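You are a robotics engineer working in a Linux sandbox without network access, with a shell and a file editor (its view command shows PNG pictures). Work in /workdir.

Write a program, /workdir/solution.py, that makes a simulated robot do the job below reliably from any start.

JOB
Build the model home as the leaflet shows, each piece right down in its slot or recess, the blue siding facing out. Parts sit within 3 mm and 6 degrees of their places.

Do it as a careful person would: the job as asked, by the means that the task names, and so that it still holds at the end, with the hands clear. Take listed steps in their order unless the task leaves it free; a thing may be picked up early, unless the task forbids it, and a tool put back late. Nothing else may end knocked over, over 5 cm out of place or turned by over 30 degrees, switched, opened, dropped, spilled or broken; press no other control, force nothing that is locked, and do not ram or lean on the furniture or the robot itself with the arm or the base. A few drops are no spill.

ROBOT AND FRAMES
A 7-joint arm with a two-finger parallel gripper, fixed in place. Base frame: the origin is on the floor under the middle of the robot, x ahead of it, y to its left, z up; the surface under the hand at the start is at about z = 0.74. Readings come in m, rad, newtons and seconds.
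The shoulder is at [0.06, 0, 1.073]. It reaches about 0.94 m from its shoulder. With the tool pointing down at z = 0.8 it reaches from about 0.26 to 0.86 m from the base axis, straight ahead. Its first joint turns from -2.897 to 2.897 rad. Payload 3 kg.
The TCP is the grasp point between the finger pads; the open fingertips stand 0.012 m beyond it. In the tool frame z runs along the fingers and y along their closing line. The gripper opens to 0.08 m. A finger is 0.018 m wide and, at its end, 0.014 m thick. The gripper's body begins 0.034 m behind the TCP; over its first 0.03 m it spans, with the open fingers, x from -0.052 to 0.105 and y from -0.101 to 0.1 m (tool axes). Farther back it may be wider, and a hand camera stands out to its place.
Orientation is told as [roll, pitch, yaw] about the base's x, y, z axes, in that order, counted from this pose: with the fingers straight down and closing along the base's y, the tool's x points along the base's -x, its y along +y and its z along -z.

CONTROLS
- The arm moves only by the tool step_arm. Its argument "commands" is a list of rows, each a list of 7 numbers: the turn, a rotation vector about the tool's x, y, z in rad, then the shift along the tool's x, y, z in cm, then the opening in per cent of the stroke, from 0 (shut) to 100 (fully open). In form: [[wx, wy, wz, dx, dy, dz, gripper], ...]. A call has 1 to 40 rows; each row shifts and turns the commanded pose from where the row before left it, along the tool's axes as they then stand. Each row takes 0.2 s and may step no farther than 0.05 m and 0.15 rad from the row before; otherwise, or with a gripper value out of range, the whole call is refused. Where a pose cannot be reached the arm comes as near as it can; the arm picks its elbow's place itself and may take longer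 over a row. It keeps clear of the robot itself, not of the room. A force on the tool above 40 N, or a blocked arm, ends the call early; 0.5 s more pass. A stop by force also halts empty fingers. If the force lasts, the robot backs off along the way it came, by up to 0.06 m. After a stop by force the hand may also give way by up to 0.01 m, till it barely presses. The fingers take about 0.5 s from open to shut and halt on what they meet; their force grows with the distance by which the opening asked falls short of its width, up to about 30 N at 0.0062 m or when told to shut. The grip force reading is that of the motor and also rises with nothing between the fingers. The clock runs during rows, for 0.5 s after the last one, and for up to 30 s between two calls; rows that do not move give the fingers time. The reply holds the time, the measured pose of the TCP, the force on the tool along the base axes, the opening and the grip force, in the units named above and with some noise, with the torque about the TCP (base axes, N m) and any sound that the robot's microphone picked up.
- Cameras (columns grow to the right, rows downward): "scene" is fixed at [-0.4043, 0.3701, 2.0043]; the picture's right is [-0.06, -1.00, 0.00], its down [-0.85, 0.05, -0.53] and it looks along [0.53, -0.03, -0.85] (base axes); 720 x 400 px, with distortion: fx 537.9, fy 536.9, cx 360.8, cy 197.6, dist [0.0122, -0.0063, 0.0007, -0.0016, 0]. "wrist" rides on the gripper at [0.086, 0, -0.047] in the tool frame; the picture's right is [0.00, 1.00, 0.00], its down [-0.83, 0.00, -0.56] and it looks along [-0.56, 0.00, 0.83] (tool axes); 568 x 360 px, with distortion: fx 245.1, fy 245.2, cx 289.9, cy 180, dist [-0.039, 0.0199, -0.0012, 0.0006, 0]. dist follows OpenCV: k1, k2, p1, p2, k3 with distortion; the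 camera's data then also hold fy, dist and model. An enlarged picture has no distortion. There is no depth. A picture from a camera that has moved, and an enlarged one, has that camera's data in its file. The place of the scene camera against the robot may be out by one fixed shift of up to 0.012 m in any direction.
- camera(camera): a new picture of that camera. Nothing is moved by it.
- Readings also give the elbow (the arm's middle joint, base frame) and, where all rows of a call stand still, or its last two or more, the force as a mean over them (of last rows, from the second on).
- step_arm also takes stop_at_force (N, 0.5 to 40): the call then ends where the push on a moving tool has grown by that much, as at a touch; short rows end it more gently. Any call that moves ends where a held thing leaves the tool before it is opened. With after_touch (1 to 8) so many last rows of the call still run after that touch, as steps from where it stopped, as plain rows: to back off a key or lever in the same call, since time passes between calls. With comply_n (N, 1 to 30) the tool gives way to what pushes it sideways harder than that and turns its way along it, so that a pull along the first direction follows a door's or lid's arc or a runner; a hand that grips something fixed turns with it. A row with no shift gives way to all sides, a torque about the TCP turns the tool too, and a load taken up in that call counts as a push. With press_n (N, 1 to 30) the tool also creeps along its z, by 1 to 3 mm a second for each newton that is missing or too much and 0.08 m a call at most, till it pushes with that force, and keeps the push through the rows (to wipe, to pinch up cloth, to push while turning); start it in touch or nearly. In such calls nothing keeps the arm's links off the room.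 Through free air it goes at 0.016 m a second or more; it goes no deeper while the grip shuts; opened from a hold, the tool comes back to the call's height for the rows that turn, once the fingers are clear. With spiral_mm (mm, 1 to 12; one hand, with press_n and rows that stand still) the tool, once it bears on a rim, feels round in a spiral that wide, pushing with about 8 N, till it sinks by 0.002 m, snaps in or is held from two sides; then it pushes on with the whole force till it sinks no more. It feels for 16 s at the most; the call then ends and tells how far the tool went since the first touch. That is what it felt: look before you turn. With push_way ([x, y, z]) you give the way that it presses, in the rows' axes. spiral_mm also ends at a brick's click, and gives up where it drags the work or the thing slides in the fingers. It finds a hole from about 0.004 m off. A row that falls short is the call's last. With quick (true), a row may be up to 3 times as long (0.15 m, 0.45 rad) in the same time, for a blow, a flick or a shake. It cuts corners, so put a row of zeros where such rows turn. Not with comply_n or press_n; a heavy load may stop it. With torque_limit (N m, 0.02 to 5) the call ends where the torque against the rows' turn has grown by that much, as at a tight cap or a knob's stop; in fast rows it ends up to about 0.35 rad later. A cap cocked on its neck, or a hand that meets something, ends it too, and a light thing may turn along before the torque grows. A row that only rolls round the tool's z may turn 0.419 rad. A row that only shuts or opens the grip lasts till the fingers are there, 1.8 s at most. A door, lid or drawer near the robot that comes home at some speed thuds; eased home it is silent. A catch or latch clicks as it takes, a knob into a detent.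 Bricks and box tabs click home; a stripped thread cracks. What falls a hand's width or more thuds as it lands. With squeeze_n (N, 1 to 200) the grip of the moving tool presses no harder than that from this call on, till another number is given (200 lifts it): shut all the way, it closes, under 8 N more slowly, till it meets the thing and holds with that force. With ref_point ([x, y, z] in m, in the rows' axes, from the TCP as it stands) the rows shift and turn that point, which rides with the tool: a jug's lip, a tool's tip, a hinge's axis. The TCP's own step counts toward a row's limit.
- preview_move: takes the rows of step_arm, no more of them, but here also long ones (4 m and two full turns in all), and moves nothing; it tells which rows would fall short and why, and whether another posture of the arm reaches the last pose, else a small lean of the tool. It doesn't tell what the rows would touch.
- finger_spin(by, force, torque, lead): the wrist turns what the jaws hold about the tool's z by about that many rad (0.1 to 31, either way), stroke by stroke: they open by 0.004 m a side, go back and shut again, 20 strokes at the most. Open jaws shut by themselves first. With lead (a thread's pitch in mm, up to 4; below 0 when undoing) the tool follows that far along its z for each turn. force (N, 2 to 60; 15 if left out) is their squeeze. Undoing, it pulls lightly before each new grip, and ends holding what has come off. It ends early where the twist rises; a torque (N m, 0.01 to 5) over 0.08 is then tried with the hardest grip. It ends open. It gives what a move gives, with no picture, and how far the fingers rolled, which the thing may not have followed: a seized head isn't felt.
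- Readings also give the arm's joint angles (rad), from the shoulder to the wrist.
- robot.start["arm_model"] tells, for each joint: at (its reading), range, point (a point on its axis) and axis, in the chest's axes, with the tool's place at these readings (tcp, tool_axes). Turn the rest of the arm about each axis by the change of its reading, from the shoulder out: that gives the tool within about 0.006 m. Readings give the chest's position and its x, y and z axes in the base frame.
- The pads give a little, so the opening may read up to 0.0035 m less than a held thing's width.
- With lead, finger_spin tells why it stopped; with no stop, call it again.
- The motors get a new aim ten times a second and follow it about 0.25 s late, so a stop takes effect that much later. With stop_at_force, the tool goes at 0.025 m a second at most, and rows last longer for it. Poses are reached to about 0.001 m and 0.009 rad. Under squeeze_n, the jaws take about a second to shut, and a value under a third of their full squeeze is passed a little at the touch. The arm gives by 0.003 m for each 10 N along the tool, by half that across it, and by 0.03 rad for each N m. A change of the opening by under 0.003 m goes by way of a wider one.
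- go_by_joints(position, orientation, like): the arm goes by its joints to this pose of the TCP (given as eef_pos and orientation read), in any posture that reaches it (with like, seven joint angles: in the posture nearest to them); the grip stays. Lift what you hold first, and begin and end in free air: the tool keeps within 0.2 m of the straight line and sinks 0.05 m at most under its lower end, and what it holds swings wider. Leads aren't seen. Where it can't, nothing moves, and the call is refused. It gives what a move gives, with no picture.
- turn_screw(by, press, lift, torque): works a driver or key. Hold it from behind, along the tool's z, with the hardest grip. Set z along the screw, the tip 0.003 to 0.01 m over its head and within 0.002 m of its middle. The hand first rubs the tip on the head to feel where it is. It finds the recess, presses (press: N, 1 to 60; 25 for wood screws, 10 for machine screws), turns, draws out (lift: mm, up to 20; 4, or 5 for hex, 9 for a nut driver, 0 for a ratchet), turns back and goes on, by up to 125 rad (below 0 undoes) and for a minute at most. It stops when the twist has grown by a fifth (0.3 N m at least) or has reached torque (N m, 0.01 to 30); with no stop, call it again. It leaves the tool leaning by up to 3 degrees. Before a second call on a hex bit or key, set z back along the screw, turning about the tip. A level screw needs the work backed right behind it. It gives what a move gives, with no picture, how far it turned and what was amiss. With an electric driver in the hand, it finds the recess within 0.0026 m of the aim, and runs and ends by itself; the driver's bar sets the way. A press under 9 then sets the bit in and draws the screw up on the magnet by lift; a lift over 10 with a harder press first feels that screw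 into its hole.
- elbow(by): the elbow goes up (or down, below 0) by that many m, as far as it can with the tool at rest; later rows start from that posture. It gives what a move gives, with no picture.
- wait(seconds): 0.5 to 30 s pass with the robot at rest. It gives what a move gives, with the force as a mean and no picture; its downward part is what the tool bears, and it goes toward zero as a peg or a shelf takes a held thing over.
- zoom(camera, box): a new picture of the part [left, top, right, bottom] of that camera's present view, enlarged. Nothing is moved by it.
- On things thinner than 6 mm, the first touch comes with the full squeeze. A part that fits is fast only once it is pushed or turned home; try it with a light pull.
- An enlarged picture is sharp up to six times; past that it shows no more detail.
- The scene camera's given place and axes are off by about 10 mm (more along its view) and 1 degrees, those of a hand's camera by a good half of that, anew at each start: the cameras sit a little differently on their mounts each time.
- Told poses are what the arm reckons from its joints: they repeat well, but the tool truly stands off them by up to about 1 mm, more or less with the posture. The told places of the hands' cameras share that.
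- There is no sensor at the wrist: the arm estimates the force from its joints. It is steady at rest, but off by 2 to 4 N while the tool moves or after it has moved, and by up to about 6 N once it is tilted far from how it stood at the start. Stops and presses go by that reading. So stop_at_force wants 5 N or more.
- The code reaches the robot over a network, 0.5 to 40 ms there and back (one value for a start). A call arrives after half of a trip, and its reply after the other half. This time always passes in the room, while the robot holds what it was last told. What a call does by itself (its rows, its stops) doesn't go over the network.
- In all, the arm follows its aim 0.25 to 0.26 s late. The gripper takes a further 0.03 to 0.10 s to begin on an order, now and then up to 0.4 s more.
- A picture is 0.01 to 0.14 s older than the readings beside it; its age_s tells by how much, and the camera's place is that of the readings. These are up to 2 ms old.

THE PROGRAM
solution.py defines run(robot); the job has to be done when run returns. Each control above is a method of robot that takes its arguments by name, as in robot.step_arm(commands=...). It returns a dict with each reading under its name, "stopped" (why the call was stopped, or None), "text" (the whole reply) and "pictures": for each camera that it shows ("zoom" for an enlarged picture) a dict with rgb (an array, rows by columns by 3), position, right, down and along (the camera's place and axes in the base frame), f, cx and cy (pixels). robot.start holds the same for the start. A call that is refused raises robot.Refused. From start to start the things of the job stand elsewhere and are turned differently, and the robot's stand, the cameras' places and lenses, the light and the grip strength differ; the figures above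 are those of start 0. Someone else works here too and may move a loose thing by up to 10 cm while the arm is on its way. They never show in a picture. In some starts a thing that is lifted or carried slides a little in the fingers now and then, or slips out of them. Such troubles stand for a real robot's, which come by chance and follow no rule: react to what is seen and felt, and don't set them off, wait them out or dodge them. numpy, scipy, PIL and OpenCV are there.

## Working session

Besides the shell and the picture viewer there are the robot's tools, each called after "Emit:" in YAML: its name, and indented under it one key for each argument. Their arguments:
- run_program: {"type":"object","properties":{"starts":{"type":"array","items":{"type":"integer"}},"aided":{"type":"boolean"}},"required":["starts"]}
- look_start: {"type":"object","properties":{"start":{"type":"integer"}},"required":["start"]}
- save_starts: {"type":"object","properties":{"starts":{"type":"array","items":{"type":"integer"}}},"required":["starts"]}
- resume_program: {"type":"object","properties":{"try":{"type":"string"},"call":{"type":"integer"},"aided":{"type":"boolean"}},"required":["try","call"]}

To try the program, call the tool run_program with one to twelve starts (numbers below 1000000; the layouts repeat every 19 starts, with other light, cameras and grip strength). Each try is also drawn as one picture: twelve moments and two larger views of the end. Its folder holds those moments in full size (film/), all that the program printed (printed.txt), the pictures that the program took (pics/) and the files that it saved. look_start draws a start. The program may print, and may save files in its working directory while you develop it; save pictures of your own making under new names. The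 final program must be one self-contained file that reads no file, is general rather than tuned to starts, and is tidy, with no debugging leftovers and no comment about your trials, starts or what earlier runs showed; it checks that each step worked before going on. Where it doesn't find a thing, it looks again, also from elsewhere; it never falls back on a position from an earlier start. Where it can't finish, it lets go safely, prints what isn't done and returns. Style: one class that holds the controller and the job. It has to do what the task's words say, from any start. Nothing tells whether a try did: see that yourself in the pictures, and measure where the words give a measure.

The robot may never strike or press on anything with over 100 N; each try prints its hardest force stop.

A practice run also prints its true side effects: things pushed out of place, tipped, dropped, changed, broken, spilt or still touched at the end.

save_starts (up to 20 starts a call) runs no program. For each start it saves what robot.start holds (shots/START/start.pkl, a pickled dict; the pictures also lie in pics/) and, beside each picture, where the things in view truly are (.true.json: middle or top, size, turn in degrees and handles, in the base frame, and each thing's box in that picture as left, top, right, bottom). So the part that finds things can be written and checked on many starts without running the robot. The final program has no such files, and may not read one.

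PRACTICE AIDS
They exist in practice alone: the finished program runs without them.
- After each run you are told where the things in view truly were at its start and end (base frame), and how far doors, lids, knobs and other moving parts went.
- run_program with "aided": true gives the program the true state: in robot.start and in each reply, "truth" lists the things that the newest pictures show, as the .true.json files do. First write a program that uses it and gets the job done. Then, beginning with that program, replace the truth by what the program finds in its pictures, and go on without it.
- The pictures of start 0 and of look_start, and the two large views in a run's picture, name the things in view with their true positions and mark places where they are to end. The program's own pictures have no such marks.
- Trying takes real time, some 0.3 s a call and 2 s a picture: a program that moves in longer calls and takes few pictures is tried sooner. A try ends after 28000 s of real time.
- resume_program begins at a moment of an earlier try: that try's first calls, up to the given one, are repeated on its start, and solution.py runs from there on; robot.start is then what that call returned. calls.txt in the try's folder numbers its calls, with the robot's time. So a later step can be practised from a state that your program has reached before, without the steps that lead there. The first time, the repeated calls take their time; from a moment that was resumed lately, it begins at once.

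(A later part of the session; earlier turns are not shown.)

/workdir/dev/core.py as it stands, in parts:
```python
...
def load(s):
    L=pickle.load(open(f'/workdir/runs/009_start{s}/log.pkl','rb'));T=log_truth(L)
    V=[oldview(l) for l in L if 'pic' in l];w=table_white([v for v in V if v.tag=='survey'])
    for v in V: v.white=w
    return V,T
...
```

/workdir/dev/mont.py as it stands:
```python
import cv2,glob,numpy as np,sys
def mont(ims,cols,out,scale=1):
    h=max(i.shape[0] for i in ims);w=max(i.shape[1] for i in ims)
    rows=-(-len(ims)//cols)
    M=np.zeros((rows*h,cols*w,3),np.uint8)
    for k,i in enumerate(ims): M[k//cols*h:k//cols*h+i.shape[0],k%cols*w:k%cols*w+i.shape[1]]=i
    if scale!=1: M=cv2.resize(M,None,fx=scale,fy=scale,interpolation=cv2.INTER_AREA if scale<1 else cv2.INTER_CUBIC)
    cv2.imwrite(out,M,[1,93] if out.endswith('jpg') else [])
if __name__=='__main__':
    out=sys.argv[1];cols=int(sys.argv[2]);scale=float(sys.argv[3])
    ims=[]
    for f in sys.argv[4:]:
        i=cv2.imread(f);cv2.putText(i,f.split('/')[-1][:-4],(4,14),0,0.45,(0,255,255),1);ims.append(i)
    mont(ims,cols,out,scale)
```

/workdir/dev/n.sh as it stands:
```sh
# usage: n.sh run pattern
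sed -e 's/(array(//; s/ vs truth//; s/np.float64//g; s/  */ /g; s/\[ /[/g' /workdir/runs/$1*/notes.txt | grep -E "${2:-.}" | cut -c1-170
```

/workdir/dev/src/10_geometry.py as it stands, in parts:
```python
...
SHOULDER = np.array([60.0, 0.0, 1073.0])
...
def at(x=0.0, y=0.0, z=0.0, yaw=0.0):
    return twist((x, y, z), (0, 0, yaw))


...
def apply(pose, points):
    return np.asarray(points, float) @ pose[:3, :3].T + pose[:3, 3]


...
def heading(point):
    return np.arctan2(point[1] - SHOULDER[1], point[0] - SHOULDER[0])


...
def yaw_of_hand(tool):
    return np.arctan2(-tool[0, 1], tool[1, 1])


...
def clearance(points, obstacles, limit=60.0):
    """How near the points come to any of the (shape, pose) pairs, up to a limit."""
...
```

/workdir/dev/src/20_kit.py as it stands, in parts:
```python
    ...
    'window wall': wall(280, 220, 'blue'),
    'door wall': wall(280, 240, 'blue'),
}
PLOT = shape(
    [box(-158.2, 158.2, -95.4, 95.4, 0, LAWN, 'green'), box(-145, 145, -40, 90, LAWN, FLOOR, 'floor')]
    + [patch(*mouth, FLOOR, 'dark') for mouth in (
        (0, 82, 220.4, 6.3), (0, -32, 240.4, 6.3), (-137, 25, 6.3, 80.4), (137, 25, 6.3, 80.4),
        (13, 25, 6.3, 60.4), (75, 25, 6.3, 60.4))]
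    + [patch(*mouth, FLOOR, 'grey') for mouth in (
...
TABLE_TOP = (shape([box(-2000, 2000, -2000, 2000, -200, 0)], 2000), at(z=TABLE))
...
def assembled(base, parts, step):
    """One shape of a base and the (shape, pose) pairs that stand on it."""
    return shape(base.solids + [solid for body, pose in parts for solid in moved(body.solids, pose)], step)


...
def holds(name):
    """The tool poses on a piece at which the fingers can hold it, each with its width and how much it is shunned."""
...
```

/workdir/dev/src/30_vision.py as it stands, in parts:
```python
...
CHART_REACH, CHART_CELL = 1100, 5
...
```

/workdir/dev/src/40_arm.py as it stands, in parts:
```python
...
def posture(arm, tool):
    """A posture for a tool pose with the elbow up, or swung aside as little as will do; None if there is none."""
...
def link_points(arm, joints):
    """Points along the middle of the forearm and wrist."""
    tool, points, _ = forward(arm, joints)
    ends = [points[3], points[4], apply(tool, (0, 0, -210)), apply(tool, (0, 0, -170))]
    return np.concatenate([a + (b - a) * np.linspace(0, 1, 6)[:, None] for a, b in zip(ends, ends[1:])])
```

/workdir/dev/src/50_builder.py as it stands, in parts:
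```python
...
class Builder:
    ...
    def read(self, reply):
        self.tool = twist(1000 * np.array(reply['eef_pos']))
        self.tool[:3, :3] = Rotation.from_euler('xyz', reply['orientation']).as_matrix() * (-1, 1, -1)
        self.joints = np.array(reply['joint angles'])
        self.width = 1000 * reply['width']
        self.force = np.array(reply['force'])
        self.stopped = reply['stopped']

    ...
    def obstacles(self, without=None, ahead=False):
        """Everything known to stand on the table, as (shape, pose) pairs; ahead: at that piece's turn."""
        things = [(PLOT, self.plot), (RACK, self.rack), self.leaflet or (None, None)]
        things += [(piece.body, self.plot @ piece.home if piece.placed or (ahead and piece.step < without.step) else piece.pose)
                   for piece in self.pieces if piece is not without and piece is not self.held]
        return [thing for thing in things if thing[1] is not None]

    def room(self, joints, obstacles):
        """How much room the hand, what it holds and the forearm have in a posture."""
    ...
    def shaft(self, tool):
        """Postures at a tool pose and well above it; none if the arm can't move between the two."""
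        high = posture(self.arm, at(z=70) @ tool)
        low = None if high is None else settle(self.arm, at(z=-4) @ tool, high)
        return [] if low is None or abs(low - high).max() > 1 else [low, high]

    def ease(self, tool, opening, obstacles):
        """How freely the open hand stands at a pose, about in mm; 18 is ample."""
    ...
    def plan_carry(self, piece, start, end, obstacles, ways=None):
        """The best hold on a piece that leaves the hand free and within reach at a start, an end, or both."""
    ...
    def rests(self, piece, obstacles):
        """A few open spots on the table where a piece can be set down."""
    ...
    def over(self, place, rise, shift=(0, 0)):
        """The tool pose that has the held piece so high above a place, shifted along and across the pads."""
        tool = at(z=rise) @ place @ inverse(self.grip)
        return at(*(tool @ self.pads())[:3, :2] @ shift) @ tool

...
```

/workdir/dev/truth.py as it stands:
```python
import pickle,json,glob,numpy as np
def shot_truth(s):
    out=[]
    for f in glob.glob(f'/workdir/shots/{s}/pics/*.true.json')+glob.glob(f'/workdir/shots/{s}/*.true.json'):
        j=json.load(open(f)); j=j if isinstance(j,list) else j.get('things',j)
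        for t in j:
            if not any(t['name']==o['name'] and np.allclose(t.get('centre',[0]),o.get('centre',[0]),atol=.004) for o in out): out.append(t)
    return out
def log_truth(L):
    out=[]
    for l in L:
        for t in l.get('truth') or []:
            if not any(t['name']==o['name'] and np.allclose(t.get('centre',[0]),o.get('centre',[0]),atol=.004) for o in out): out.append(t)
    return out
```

```bash
cd /workdir; f(){ sh dev/n.sh 015_start$1 . | awk -F'[# ]' -v a=$2 -v b=$3 '{n=($2==""?$3:$2)+0} (n>=a&&n<=b)'; }; f 57 335 420 | sed 's/door wall//' | cut -c1-130 | head -60
```

```text
#336 t462 examine end wall 1.81 1.62 [0.7 0.3 1.1] yaw -0.4 tilt 0
#339 t468 pick end wall 1.00 merit 23.7 tilt 0.00 final True [0.8 -0.1 1.1] yaw -0.5 tilt 0
#342 t472 grasp end wall 5.5
#343 t472 held end wall 0.99 0.89 0.76 [1. -0.2 1.8] yaw -0.6 tilt 0 by [0.4 0.3 0.6] [-3. -2. -1.]
#348 t481 held end wall 0.97 0.88 0.82 [0.4 1.2 2.2] yaw -0.4 tilt 0 by [0.5 0.4 0.4] [-1. -2. -2.]
#349 t481 plot plot 0.95 0.85 [0.5 0.8 0.4] yaw -0.7 tilt 0 moved [-0.9 0. -0.3] [0. -1. -2.]
#352 t486 held end wall 0.98 0.91 0.83 [-0.4 0.3 1.4] yaw 0.1 tilt 0 by [0.2 -0. -0.1] [1. 7. -1.]
#353 t486 plot plot 0.93 0.83 [0.4 0.7 0.6] yaw -0.7 tilt 0 moved [-0.1 -0. 0.2] [0. 0. -1.]
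#354 t488 entry end wall (0, 0) off [-0. 0.3 12.2] [2. 2. -3.]
#355 t490 down end wall 10.2 True off [-0.7 0.4 10.1] [2. 2. -3.]
#356 t494 down end wall 1.2 True off [-1. 0.4 1.1] [2. 1. -3.]
#357 t495 down end wall 1.2 True off [-0.9 0.5 1.1] [2. 1. -3.]
#358 t495 held end wall 0.99 0.91 0.69 [-0.2 0.3 2.2] yaw 0.1 tilt 0 by [-0.2 0.1 0.2] [2. -5. 0.]
#364 t502 inspect end wall 0.98 height 0.2 miss 0.6 [0.4 0.4 0.8] yaw 0.2 tilt 0 off [-0.1 0.5 0.2] [5. 1. -1.]
#368 t509 examine  1.75 1.59 [0.9 1.3 -1. ] yaw -0.3 tilt 0
#371 t512 pick  1.00 merit 19.7 tilt 0.35 final True [1.3 0.9 -1. ] yaw -0.5 tilt 0
#374 t516 grasp  5.6
#375 t516 held  1.00 0.92 0.85 [1.8 1.2 1.6] yaw 0.3 tilt 0 by [0. 0.4 2.7] [-0. 11. -3.]
#381 t528 held  0.99 0.91 0.85 [-1.2 1.7 2.3] yaw 0.1 tilt 0 by [0. 0.4 2.4] [-1. 11. -4.]
#382 t528 plot plot 0.85 0.76 [1. 0.6 0.3] yaw -0.6 tilt 0 moved [0.6 -0.1 -0.3] [1. -0. 2.]
#385 t533 held  1.00 0.92 0.85 [-1.1 1.6 2.7] yaw 0.1 tilt 0 by [0. 0. 2.6] [-0. 17. 0.]
#386 t533 plot plot 0.88 0.78 [0.9 0.3 0.2] yaw -0.7 tilt 0 moved [-0.1 -0.3 -0.2] [-0. 0. -1.]
#387 t535 entry  (0, 0) off [-0.4 -0.7 12.8] [2. 1. -3.]
#388 t538 down  7.8 True off [-1.1 -0. 7.7] [1. -1. -5.]
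#389 t541 down  6.2 True off [-2.2 0.1 5.4] [-1. -6. -2.]
#390 t542 down  6.0 True off [-2.4 0.3 5. ] [-4. -8. -3.]
#391 t542 held  1.00 0.92 0.85 [-1.2 1.5 1.8] yaw 0.2 tilt 1 by [0. -0. 2.4] [-0. 9. 1.]
#393 t544 held  1.00 0.92 0.85 [-1. 2.2 2.1] yaw 0.2 tilt 1 by [0. 0. 2.4] [-0. 9. -0.]
#394 t544 plot plot 0.90 0.80 [1.3 0.3 -0. ] yaw -0.7 tilt 0 moved [0.3 -0. -0.2] [-0. 0. -1.]
#395 t546 entry  (1.4, 0) off [0.7 0. 12.1] [3. 3. -2.]
#396 t549 down  7.5 True off [0.6 -0.1 6.8] [0. -6. -1.]
#397 t550 down  6.2 True off [0.6 0.1 5.1] [-2. -9. -1.]
#398 t552 down  6.1 True off [0.6 0.2 4.8] [-1. -11. -1.]
#399 t552 held  1.00 0.92 0.85 [-1.5 1.9 2.3] yaw -0.7 tilt 2 by [0. -0. 2.2] [-0. 4. 1.]
#401 t554 held  1.00 0.92 0.85 [-0.6 1.6 2.2] yaw 0.3 tilt 2 by [0. 0. 2.2] [-0. 2. -1.]
#402 t554 plot plot 0.90 0.80 [1.2 0.3 -0.1] yaw -0.7 tilt 0 moved [-0. 0. -0.1] [0. -0. 0.]
#403 t556 entry  (-1.4, 0) off [-2.1 -0.4 13.2] [-2. -2. -1.]
#404 t559 down  4.7 True off [-3.2 -0.1 4.4] [-2. -2. -1.]
#405 t561 down  4.6 True off [-3.3 -0. 4.1] [-4. -4. 0.]
#406 t561 held  1.00 0.92 0.85 [-1.7 2.1 1.6] yaw 0.3 tilt 2 by [0. -0. 2.3] [-0. 4. -0.]
#408 t563 held  1.00 0.92 0.85 [-1. 2.2 1.6] yaw 0.2 tilt 2 by [0. 0. 2.3] [-0. 5. -0.]
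#409 t563 plot plot 0.89 0.79 [1.3 0.1 0.1] yaw -0.7 tilt 0 moved [0.1 -0.1 0.2] [-0. -0. -0.]
#411 t565 entry  (0, 1.2) off [0.3 1.1 12.9] [3. 0. -0.]
#412 t568 down  5.9 True off [0.6 0.5 5.7] [2. -2. -3.]
#413 t570 down  5.9 True off [0.2 0.6 4.8] [-1. -9. -3.]
#414 t570 held  1.00 0.92 0.85 [-1.5 1.8 2.2] yaw -0.7 tilt 2 by [0. -0. 2.3] [-0. 8. 2.]
#416 t572 held  0.96 0.92 0.85 [-1.4 1.7 1.7] yaw 0.3 tilt 2 by [-0. 0. 2.2] [-0. -1. -0.]
#417 t572 plot plot 0.88 0.77 [1.3 0.2 0.1] yaw -0.7 tilt 0 moved [0. 0.1 0. ] [-0. 0. 0.]
#418 t574 entry  (0, -1.2) off [0.2 -0.9 12.9] [5. 1. -0.]
#419 t577 down  5.7 True off [-0.1 -1. 4.7] [7. -8. 2.]
#420 t579 down  5.4 True off [0.1 -0.8 4.9] [5. -4. 1.]
```

```bash
cd /workdir; cat > dev/slides.py <<'EOF'
exec(open('/workdir/dev/core.py').read())
for d in sorted(glob.glob(f'/workdir/runs/{sys.argv[1]}*')):
    try: L=pickle.load(open(d+'/log.pkl','rb'))
    except Exception: continue
    out=[];ref=None;n=0
    for e in L['log']:
        if e['kind']=='grasp': ref=None;touched=False;n+=1
        if e['kind']=='down': touched=True
        if e['kind']=='held' and e['truth'] and not touched:
            tool=L['views'][e['views'][0]]['tool']
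            T=[t for t in e['truth'] if t['name']=='model '+e['name']]
            if not T: continue
            t=min(T,key=lambda t:np.linalg.norm(1000*np.array(t['centre'])-tool[:3,3]))
            dv=1000*np.array(t['centre'])-tool[:3,3]; a=yaw_of_hand(tool)
            loc=at(yaw=-a)[:3,:3]@dv
            if ref is None: ref=loc
            elif abs(loc-ref).max()>2.2 or t['tilt']>1: out.append(f"#{e['n']} {e['name']} {(loc-ref).round(1)} t{t['tilt']}")
    print(d[-11:],n,out)
EOF
export OMP_NUM_THREADS=1; python3 dev/slides.py 01 | cut -c1-700
```

```text
010_start38 0 []
010_start42 15 ['#458 steps [-1.1 -0.   1.1] t2', '#488 tree [-0.1  0.6  0. ] t2']
010_start46 1 []
011_start57 16 ['#217 bathtub [0.4 0.8 0.2] t2', '#507 tree [-0.5  0.2  0.4] t2']
011_start60 18 ['#599 steps [-0.2 -0.6  0.2] t2', '#660 tree [-0.3  0.5  0.4] t2']
011_start65 19 ['#524 steps [-0.1 -0.8  0.6] t2', '#554 tree [-0.9  0.3 -0.4] t2', '#583 tree [ 0.2 -0.1  0.1] t2']
011_start71 15 ['#431 steps [-0.2 -0.8 -0.4] t2']
015_start57 15 []
015_start58 17 ['#300 bathtub [0.9 0.3 0.5] t3', '#304 bathtub [0.7 0.2 0.3] t3', '#1011 door wall [-0.9  0.5 -0.5] t2', '#1768 steps [-1.3  0.5  0.6] t2']
015_start62 16 ['#483 tree [-0.5  0.7 -0.1] t3']
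015_start64 16 ['#276 end wall [ 2.7 -0.4  0.2] t0']
015_start65 15 []
015_start72 22 ['#766 door wall [-0.5 -0.6 -1.1] t2', '#770 door wall [-0.3 -0.1 -1. ] t2', '#1082 tree [-0.4 -0.7 -0.9] t5']
015_start74 16 ['#53 sofa [ 0.1 -0.1  0.6] t2', '#483 steps [ 1.3 -0.1 -0.5] t3']
015_start75 15 []
015_start85 15 ['#194 bed [-0.2 -0.8  0.6] t2', '#504 steps [-1.   0.4  0.2] t2']
015_start86 20 []
015_start87 25 ['#55 sofa [ 0.9  0.3 -0.3] t4', '#1166 steps [1.4 0.  0.9] t6']
015_start88 19 ['#426 door wall [-1.4 -0.3 -0.3] t2', '#430 door wall [-1.3 -0.5 -0.5] t2', '#628 tree [-0.1  0.3 -0.6] t2', '#658 tree [ 0.1  0.1 -0.4] t2', '#664 tree [-0.8  0.1 -0.4] t3']
```

```bash
cd /workdir; f(){ sh dev/n.sh 015_start$1 . | awk -F'[# ]' -v a=$2 -v b=$3 '{n=($2==""?$3:$2)+0} (n>=a&&n<=b)' | grep -v " plot "| cut -c1-130; echo; }; f 87 43 66; f 74 43 58; f 85 183 200; f 62 470 492; f 64 262 282
```

```text
#44 t77 grasp sofa 45.7
#45 t77 held sofa 0.79 0.74 0.66 [-0.3 -1. 0.3] yaw -0.4 tilt 0 by [-0.4 -0. 0.3] [0. 4. -1.]
#51 t86 held sofa 0.76 0.77 0.65 [1.5 0.5 -2.3] yaw -0.4 tilt 0 by [0.8 0.2 -2.2] [1. -61. -3.]
#51 t86 slid sofa [1.1 0.2 -2.4 1. -64.7 -2.5]
#55 t89 held sofa 0.87 0.79 0.69 [0.8 -0.1 -1.8] yaw -0.5 tilt 4 by [-0.2 0.1 0.1] [1. 2. -2.]
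#57 t91 entry sofa (0, 0) off [0.3 0.4 7. ] [-3. -2. -2.]
#58 t94 down sofa 1.0 True off [0.3 0.6 1. ] [-3. -2. -4.]
#59 t96 down sofa 0.0 True off [0.9 0.6 -0. ] [-3. -2. -2.]
#65 t103 inspect sofa 0.94 height 1.9 miss 0.6 [1.5 -0.1 -1.5] yaw 0.0 tilt 15 off [0.1 -1.2 0.5] [-134. 2. -11.]

#43 t73 held sofa 0.83 0.75 0.67 [1.1 -0.9 -0.2] yaw -0.1 tilt 0 by [0.4 -0.1 0.2] [-0. -17. 1.]
#49 t80 held sofa 0.72 0.85 0.74 [2.6 2.1 -1.1] yaw -0.1 tilt 0 by [1.7 -0.1 -0.4] [-0. 24. 1.]
#49 t80 slid sofa [1.3 -0.1 -0.6 -0.4 41.6 0.8]
#53 t82 held sofa 0.89 0.80 0.74 [2.5 1.9 -1.5] yaw 0.4 tilt 2 by [0.6 0.1 0. ] [-0. -5. 0.]
#55 t84 entry sofa (0, 0) off [-0.6 0.5 6.9] [1. 0. 4.]
#56 t87 down sofa 3.0 True off [-0.5 0.2 3. ] [1. 0. 4.]
#57 t89 down sofa 3.0 True off [-0.5 0.2 3. ] [1. 0. 4.]
#58 t89 held sofa 0.89 0.75 0.70 [1.6 1. -0.1] yaw 0.3 tilt 2 by [-0.3 -0.2 0.5] [0. 6. -0.]

#184 t250 grasp bed 31.3
#185 t250 held bed 0.88 0.80 0.63 [-0.2 -0.1 0.5] yaw -0.4 tilt 0 by [0.2 0.4 0.2] [-0. 20. -1.]
#190 t258 held bed 0.88 0.80 0.72 [-0.3 -0.3 -0.6] yaw 0.2 tilt 0 by [-0.2 0.5 -0.2] [0. -18. 1.]
#190 t258 slid bed [-0.4 0.5 -0.4 0.3 -37.7 0.7]
#194 t261 held bed 0.83 0.75 0.68 [-1. 0.5 -0.5] yaw 0.0 tilt 2 by [0.1 0.1 0.2] [-0. 16. 2.]
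#196 t263 entry bed (0, 0) off [0.2 0.4 7. ] [2. -3. -0.]
#197 t266 down bed 0.0 True off [0.3 0.3 -0.1] [2. -3. -0.]
#198 t268 down bed 0.0 True off [0.5 0.2 -0.1] [2. -3. -0.]

#471 t676 pick tree 0.99 merit 11.2 tilt 0.00 final True [0.6 -0.1 0.1] yaw 19.5 tilt 0
#474 t681 grasp tree 19.4
#475 t681 held tree 0.91 0.70 0.73 [0.1 -0.2 0.6] yaw 19.7 tilt 1 by [-0. 0.2 0.5] [-4. 3. -1.]
#479 t686 held tree 0.91 0.82 0.72 [0.4 0.4 0.6] yaw 19.6 tilt 1 by [0.4 0.2 0.1] [-3. -46. -0.]
#479 t686 slid tree [0.4 0.2 -0.4 -2.7 -49.1 -0.4]
#483 t692 held tree 0.68 0.60 0.69 [-1.2 7.1 0.5] yaw 18.8 tilt 3 by [6.8 -0.1 0.5] [-0. -248. -0.]
#483 t692 slid tree [6.8 -0.1 0.1 -0.4 -251. -0.2]
#487 t696 entry tree (0, 0) off [-0.9 1.7 10.3] [-2. -59. -1.]
#488 t699 down tree 5.3 True off [-3.5 3.6 4.9] [-2. -38. -3.]
#489 t700 down tree 5.0 True off [-4.1 4.6 4.7] [-5. -31. -3.]
#490 t700 held tree 0.77 0.69 0.66 [-1.7 6.9 -1.1] yaw 19.4 tilt 15 by [0. 0. 0.4] [-0. 11. -0.]
#492 t701 held tree 0.82 0.71 0.61 [-1.7 6.2 -1. ] yaw 19.4 tilt 15 by [-0.1 0. 0.4] [0. 7. 0.]

#263 t378 pick end wall 0.99 merit 23.6 tilt 0.00 final True [-0.1 -1.2 0.1] yaw 0.3 tilt 0
#266 t383 grasp end wall 5.6
#267 t383 held end wall 0.99 0.91 0.84 [-0.6 -1.3 1.2] yaw 0.3 tilt 0 by [-0.6 -0.2 1.3] [-4. -4. 2.]
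#272 t392 held end wall 0.98 0.90 0.83 [-1. 0. 0.9] yaw 0.3 tilt 0 by [-0.5 -0.1 1. ] [-1. -2. 1.]
#276 t396 held end wall 0.97 0.89 0.81 [-1.2 -0.6 0.8] yaw -0.2 tilt 0 by [-0.5 -0. 1.1] [-1. -2. -0.]
#278 t398 entry end wall (0, 0) off [-0.3 -0.5 12.4] [0. 2. -2.]
#279 t403 down end wall 0.1 True off [0.2 -0.3 0. ] [0. 2. -2.]
#280 t405 down end wall -0.0 False off [0.4 -0.3 -0.1] [0. 2. -2.]
```

```bash
cd /workdir; f(){ sh dev/n.sh 015_start$1 . | awk -F'[# ]' -v a=$2 -v b=$3 '{n=($2==""?$3:$2)+0} (n>=a&&n<=b)' | grep -v " plot "| cut -c1-130; echo; }; f 62 380 390; f 74 372 400; f 86 520 570; f 64 425 460; cat dev/t_plan.py; python3 - <<'EOF'
import cv2,glob
from PIL import Image
ims=[cv2.imread(sorted(glob.glob(f'/workdir/runs/015_start{s}/film/*'))[-1]) for s in (62,74,86,64)]
print([i.shape for i in ims], sorted(glob.glob('/workdir/runs/015_start62/film/*'))[-4:])
EOF
```

```text
#381 t532 inspect roof 0.94 height 0.7 miss 0.6 [0.4 0.2 0.6] yaw 179.4 tilt 0 off [-0.3 -0.1 0.5] [-2. -2. 1.]
#386 t540 examine porch 1.81 [0.5 0. 0.2] yaw -179.7 tilt 0
#386 >>> porch: there is no way to take hold of it
#390 t548 examine porch 1.81 [0.7 0.3 0.5] yaw -179.6 tilt 0
#390 >>> porch: there is no way to take hold of it

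#376 t517 examine roof 1.69 [0.7 -0.2 -0.7] yaw -0.1 tilt 0
#381 t524 pick roof 0.94 merit 20.0 tilt 0.35 final True [-0. -0.2 -0.5] yaw 179.9 tilt 0
#384 t528 grasp roof 11.5
#385 t528 held roof 0.91 0.83 0.76 [-0.6 -0.1 0.2] yaw 179.8 tilt 0 by [0. -0.3 0.8] [1. 1. 2.]
#386 >>> roof: there is no free way for the arm
#391 t534 held roof 0.93 0.85 0.78 [0.1 -0.9 0.8] yaw 179.8 tilt 0 by [0. -0.3 0.8] [1. 1. 2.]
#392 t537 entry roof (0, 0) off [211.3 208.8 -73.2] [-0. -2. -1158.]
#393 t541 down roof 0.3 True off [211.5 209.1 -79. ] [-0. -2. -1158.]
#394 t543 down roof 0.1 False off [212. 209.8 -79.2] [2. -1. -1158.]

#520 t771 grasp tree 19.7
#521 t771 held tree 0.93 0.85 0.74 [0.4 0.2 0.9] yaw 143.0 tilt 0 by [-0.5 0.2 0.8] [0. -25. -0.]
#527 t780 held tree 0.88 0.79 0.71 [0.3 -0.8 1. ] yaw 143.1 tilt 0 by [-0.5 0.2 0.7] [0. -34. -0.]
#528 t783 entry tree (0, 0) off [35. -316.3 -3.4] [3. 2. 2402.]
#529 t786 down tree -0.3 True off [35.6 -316.8 -9.9] [3. 2. 2402.]
#530 t788 down tree -0.4 False off [35.9 -316.8 -10. ] [0. 3. 2401.]
#538 t801 examine tree 1.84 [-0. -0.4 0.5] yaw 143.9 tilt 0
#541 t806 pick tree 0.98 merit 19.6 tilt 0.50 final True [-0.1 -0.6 0.1] yaw -36.4 tilt 0
#544 t811 grasp tree 19.7
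#545 t811 held tree 0.97 0.89 0.82 [0.5 0.1 1.7] yaw -36.2 tilt 0 by [-0.9 0.3 1.5] [-2. -14. -0.]
#546 >>> tree: a pose is out of reach
#549 t816 held tree 0.93 0.85 0.78 [0.6 0.2 1.2] yaw -36.2 tilt 0 by [-0.9 0.2 1.6] [-3. -15. -0.]
#550 t819 entry tree (0, 0) off [91.2 305.6 -2.9] [3. -3. -729.]
#551 t822 down tree 0.0 True off [90.8 305.6 -9.6] [3. -4. -730.]
#552 t824 down tree -0.1 False off [90.6 305.7 -9.7] [3. -1. -729.]
#560 t837 examine tree 1.86 [0.2 -0.3 0.5] yaw -36.2 tilt 0
#563 t842 pick tree 0.98 merit 19.6 tilt 0.50 final True [0.3 -0.6 0.1] yaw -36.4 tilt 0
#566 t847 grasp tree 19.7
#567 t847 held tree 0.97 0.89 0.82 [0.9 0.1 1.8] yaw -36.5 tilt 0 by [-0.8 0.3 1.8] [1. -16. -0.]
#568 >>> tree: a pose is out of reach

#429 t628 pick steps 0.95 merit 5.4 tilt 0.17 final True [-1. -0.5 -0.1] yaw 0.5 tilt 0
#432 >>> steps: the hand met something
#438 t641 examine steps 1.83 1.47 [-0.8 -0.5 -0.3] yaw 0.5 tilt 0
#442 t648 pick steps 0.99 merit 4.2 tilt 0.17 final True [-0.4 0.1 -0. ] yaw 0.5 tilt 0
#445 >>> steps: the hand met something
#450 t657 examine steps 1.83 1.48 [-1. -0.3 0.4] yaw 0.8 tilt 0
#455 t667 pick steps 0.97 merit 7.1 tilt 0.00 final False [-1.1 0.2 -0. ] yaw 0.4 tilt 0
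#458 t671 grasp steps 15.5
#459 t671 held steps 0.85 0.82 0.77 [-1.3 1.1 -0.3] yaw 0.3 tilt 0 by [0.9 -0.3 0. ] [-0. -10. -1.]

import time
exec(open('/workdir/dev/core.py').read())
from truth import shot_truth
for s in [int(a) for a in sys.argv[1:]]:
    st=pickle.load(open(f'shots/{s}/start.pkl','rb'));B=Builder(Record(start=st));T=shot_truth(s)
    V,_=load(19+s if 19+s in STARTS else 19);V=[v for v in V if v.tag=='survey'];B.table_top,B.table_room=chart_table(V)
    if 19+s not in STARTS: B.table_room=np.float32(cv2.distanceTransform(np.uint8(B.table_top|(s in(15,18))),2,5)*5)
    B.plot=tpose([t for t in T if t['name']=='model plot'][0]);B.rack=tpose([t for t in T if t['name']=='model door wall'][0])@at(0,63)
    for p in B.pieces:
        c=[t for t in T if t['name']=='model '+p.name]
        if c: p.pose=tpose(c[0],TABLE+(6.5 if 'wall' in p.name or 'part' in p.name else 0));T.remove(c[0])
    o='';t0=time.time()
    for p in B.pieces:
        if p.step==4:
            for q in B.pieces[10:]:
                if q.pose is not None and B.hemmed_in(q):
                    pl=B.plan_rest(q);o+='[early %s %.0f] '%(q.name,pl.merit)
                    if pl.hold: q.pose=pl.rest
        for k in range(3):
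          if p.pose is not None:
            pl=B.plan(p)
            if pl.hold is None: o+='%s NONE(r%.0f) '%(p.name[:3],np.linalg.norm((p.pose[:3,3]-SHOULDER)[:2]));break
            if pl.merit<12 or pl.rest is not None or k: o+='%s %.0f/%.0f%s '%(p.name[:3],pl.merit,np.degrees(np.arccos(-pl.hold.pose[2,2])),'' if pl.rest is None else '->')
            if pl.rest is None: break
            p.pose=pl.rest
        p.placed=True
    print(s,o,'%.0fs'%(time.time()-t0),flush=True)
[(400, 640, 3), (400, 640, 3), (400, 640, 3), (400, 640, 3)] ['/workdir/runs/015_start62/film/08_545s.png', '/workdir/runs/015_start62/film/09_751s.png', '/workdir/runs/015_start62/film/10_833s.png', '/workdir/runs/015_start62/film/11_938s.png']
```

```bash
cd /workdir; cat >> dev/core.py <<'EOF'
def rebuild(d,n,cls=None):
    """A Builder in the state of the last log entry up to call n."""
    L=pickle.load(open(glob.glob(f'/workdir/runs/{d}*')[0]+'/log.pkl','rb'))
    st=pickle.load(open(glob.glob(f'/workdir/runs/{d}*')[0]+'/start.pkl','rb')) if os.path.exists(glob.glob(f'/workdir/runs/{d}*')[0]+'/start.pkl') else pickle.load(open(f"/workdir/shots/{int(d.split('start')[1])%19}/start.pkl",'rb'))
    B=(cls or Builder)(Record(start=st));e=[e for e in L['log'] if e['n']<=n][-1]
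    B.mount,B.told_mount,B.bias,B.white=L['mount'],L['told_mount'],L['bias'],L['white'];B.table_top,B.table_room=L['charts']
    B.leaflet=L['leaflet'] and (Record(**L['leaflet'][0]),L['leaflet'][1]);B.plot,B.rack=e['plot'],e['rack'];B.tool,B.aim,B.grip=e['tool'],e['aim'],e['grip']
    for p,q in zip(B.pieces,e['poses']):
        p.pose=q;p.placed=p.step in e['placed']
        if p.placed: p.slot=None
    if e['held']: B.held=B.pieces[e['step']] if e['step'] is not None else None
    B.house=assembled(PLOT,[(o.body,o.home) for o in B.pieces if o.placed],5);B.joints=posture(B.arm,B.tool)
    return B,e,L
def plan_map(B,extra=[]):
    im=np.where(B.table_top,200,90).astype(np.uint8);im[B.table_room>0]=235
    im=cv2.cvtColor(cv2.resize(im,None,fx=2.5,fy=2.5,interpolation=cv2.INTER_NEAREST),cv2.COLOR_GRAY2BGR)
    px=lambda p:np.int32((p[...,1::-1]+CHART_REACH)/2)
    for b,p in B.obstacles()+extra:
        for s in b.solids: cv2.polylines(im,[cv2.convexHull(px(apply(p,np.concatenate(s.faces[:2]))))],True,(0,0,200),1)
    cv2.circle(im,tuple(int(v) for v in px(SHOULDER)),5,(255,0,0),-1);cv2.circle(im,tuple(int(v) for v in px(SHOULDER)),400,(255,0,0),1)
    return im[::-1,::-1][:600,100:800].copy()
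EOF
python3 - <<'EOF'
exec(open('/workdir/dev/core.py').read())
ims=[]
for d,n in (('015_start62',386),('015_start74',385),('015_start86',545),('015_start64',429)):
    B,e,L=rebuild(d,n);ims.append(plan_map(B))
mont(ims,2,'dev/a.jpg',1)
EOF
```

```text
(no output)
```

View /workdir/dev/a.jpg

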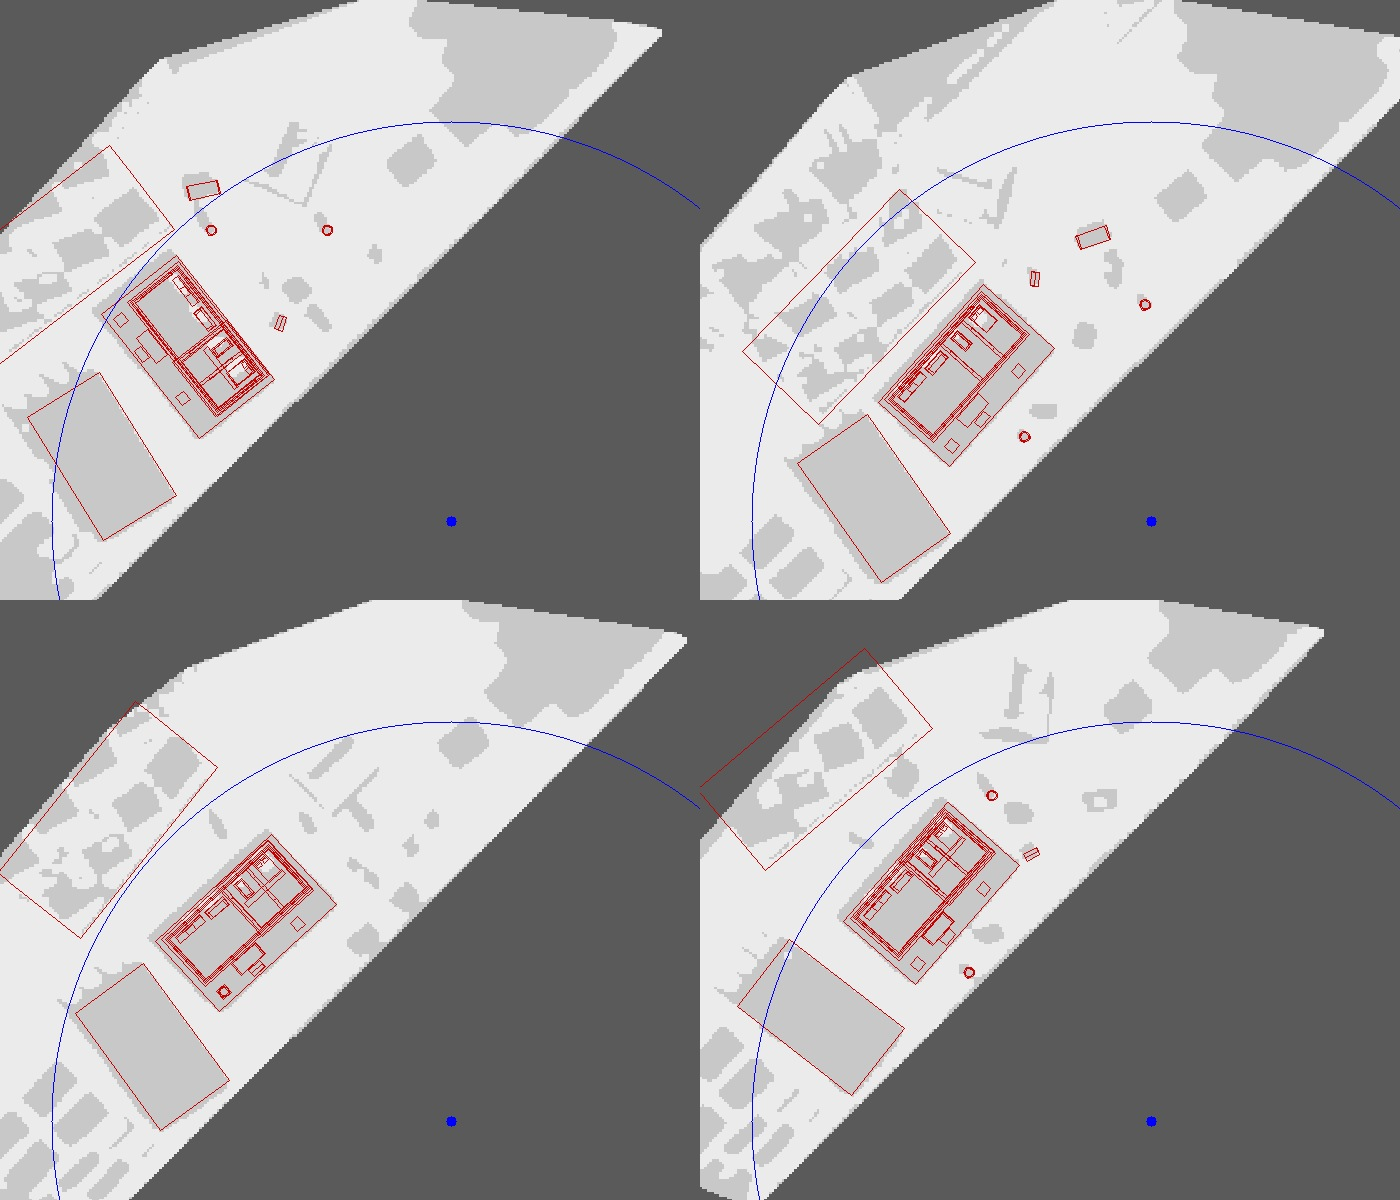

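```bash
cd /workdir; export OMP_NUM_THREADS=1; python3 - <<'EOF'
exec(open('/workdir/dev/core.py').read())
B,e,L=rebuild('015_start62',386);p=B.pieces[11];p.pose=e['pose'];obs=B.obstacles(p)
print('porch',p.pose[:3,3],np.degrees(np.arctan2(p.pose[1,0],p.pose[0,0])),np.degrees(heading(p.pose[:3,3])))
for h in holds('porch'):
    for like in (0,np.pi):
        t=p.pose@at(yaw=like)@h.pose;ez=B.ease(t,h.width+10,obs);sh=B.shaft(t)
        if sh and ez>0: print(h.width,round(np.degrees(yaw_of_hand(t))),round(np.degrees(np.arcsin(t[2,0]))),round(ez,1),[round(clearance(link_points(B.arm,j),obs,80)-62) for j in sh],[j[3].round(2) for j in sh])
print(B.plan_carry(p,p.pose,None,obs).merit,B.plan_carry(p,None,B.plot@p.home,obs).merit,B.rests(p,obs))
for h in holds('porch'):
        t=B.plot@p.home@h.pose;ez=B.ease(t,h.width+7,obs);sh=B.shaft(t)
        if ez>2.5: print('home',h.width,round(np.degrees(yaw_of_hand(t))),round(np.degrees(np.arcsin(t[2,0]))),round(ez,1),[round(clearance(link_points(B.arm,j),obs,80)-62) for j in sh],[j[3].round(2) for j in sh],np.linalg.norm(apply(at(z=70)@t,(0,0,-207))-SHOULDER).round(), B.pieces and round(h.pose[2,3]))
B,e,L=rebuild('015_start74',385);p=B.held;obs=B.obstacles()+[TABLE_TOP];B.opening=0;B.width=12
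goal=B.over(B.plot@p.home,30)
for name,t in (('start',at(z=18)@B.aim),('goal',goal)):
    for dz in (0,30,70,120,190):
        j=posture(B.arm,at(z=dz)@t); print(name,dz,None if j is None else (j.round(2),round(B.room(j,obs),1)))
B,e,L=rebuild('015_start86',545);p=B.held
for dz in (0,40,70,90,110):
    t=B.over(B.plot@p.home,dz);j=posture(B.arm,t);print(dz,j,np.linalg.norm(apply(t,(0,0,-207))-SHOULDER))
print(B.arm.range.T)
EOF
```

```text
porch [723.45 498.04 740.15] 102.3093340634384 36.89501069031966
-inf 18.46 [array([608.,  74., 740.]), array([660.,  22., 740.]), array([504., 178., 740.]), array([673.,  87., 740.]), array([712., -17., 740.])]
home 64 128 10 5.3 [18, 18] [np.float64(1.48), np.float64(1.51)] 711.0 25
home 64 128 20 9.7 [18, 18] [np.float64(1.38), np.float64(1.42)] 726.0 26
home 64 128 20 11.3 [18, 18] [np.float64(1.37), np.float64(1.41)] 728.0 26
home 64 128 29 14.9 [18, 18] [np.float64(1.27), np.float64(1.31)] 740.0 27
home 64 128 29 14.9 [18, 18] [np.float64(1.25), np.float64(1.3)] 742.0 27
home 64 128 37 18 [18, 18] [np.float64(1.13), np.float64(1.19)] 755.0 27
home 64 128 37 18 [18, 18] [np.float64(1.11), np.float64(1.18)] 757.0 27
home 64 128 45 16.8 [18, 18] [np.float64(0.98), np.float64(1.07)] 767.0 27
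home 64 128 45 16.8 [18, 18] [np.float64(0.96), np.float64(1.05)] 769.0 27
home 64 -52 -20 6.8 [18, 18] [np.float64(1.38), np.float64(1.42)] 726.0 34
home 64 -52 -20 7.1 [18, 18] [np.float64(1.37), np.float64(1.41)] 727.0 34
home 64 -52 -29 6.1 [18, 18] [np.float64(1.28), np.float64(1.33)] 740.0 35
home 64 -52 -29 6.1 [18, 18] [np.float64(1.27), np.float64(1.32)] 742.0 35
home 64 128 10 5.5 [18, 18] [np.float64(1.48), np.float64(1.52)] 711.0 33
home 64 128 20 9.7 [18, 18] [np.float64(1.38), np.float64(1.42)] 726.0 34
home 64 128 20 13.7 [18, 18] [np.float64(1.37), np.float64(1.41)] 727.0 34
home 64 128 29 16.5 [18, 18] [np.float64(1.27), np.float64(1.32)] 740.0 35
home 64 128 29 18 [18, 18] [np.float64(1.26), np.float64(1.3)] 742.0 35
home 64 128 37 18 [18, 18] [np.float64(1.14), np.float64(1.2)] 754.0 35
home 64 128 37 18 [18, 18] [np.float64(1.12), np.float64(1.18)] 756.0 35
home 64 128 45 18 [18, 18] [np.float64(1.0), np.float64(1.08)] 766.0 35
home 64 128 45 18 [18, 18] [np.float64(0.98), np.float64(1.06)] 769.0 35
start 0 (array([0.45, 0.85, 0.  , 1.56, 0.5 , 0.54, 1.93]), np.float64(12.5))
start 30 (array([0.45, 0.79, 0.  , 1.58, 0.47, 0.57, 1.96]), np.float64(12.5))
start 70 (array([ 0.77,  0.76, -0.4 ,  1.57,  0.8 ,  0.74,  1.81]), np.float64(12.5))
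start 120 (array([ 0.76,  0.68, -0.4 ,  1.58,  0.72,  0.8 ,  1.88]), np.float64(12.5))
start 190 (array([ 0.75,  0.58, -0.4 ,  1.55,  0.62,  0.89,  1.97]), np.float64(12.5))
goal 0 (array([0.63, 0.18, 0.  , 2.32, 0.5 , 0.78, 0.98]), np.float64(24.0))
goal 30 (array([0.63, 0.12, 0.  , 2.32, 0.47, 0.84, 1.02]), np.float64(54.0))
goal 70 (array([0.62, 0.04, 0.  , 2.29, 0.43, 0.93, 1.07]), 60.0)
goal 120 (array([ 0.61, -0.03,  0.  ,  2.25,  0.4 ,  1.04,  1.12]), 60.0)
goal 190 (array([ 0.6 , -0.11,  0.  ,  2.15,  0.36,  1.21,  1.18]), 60.0)
0 [ 0.62  0.52  0.    2.59 -0.13 -0.47 -3.13] 412.9232307733843
40 [ 0.61  0.38  0.    2.64 -0.18 -0.37 -3.09] 404.67819368096497
70 [ 0.59  0.27  0.    2.66 -0.25 -0.3  -3.03] 401.00944488541387
90 [ 0.57  0.21  0.    2.67 -0.36 -0.24 -2.95] 399.79744602934534
110 [ 0.5   0.15  0.    2.64 -0.69 -0.18 -2.67] 399.58405976198145
[[-2.86 -1.73 -2.86  0.1  -2.86 -0.58 -3.65]
 [ 2.86  1.73  2.86  3.04  2.86  3.12  2.08]]
```

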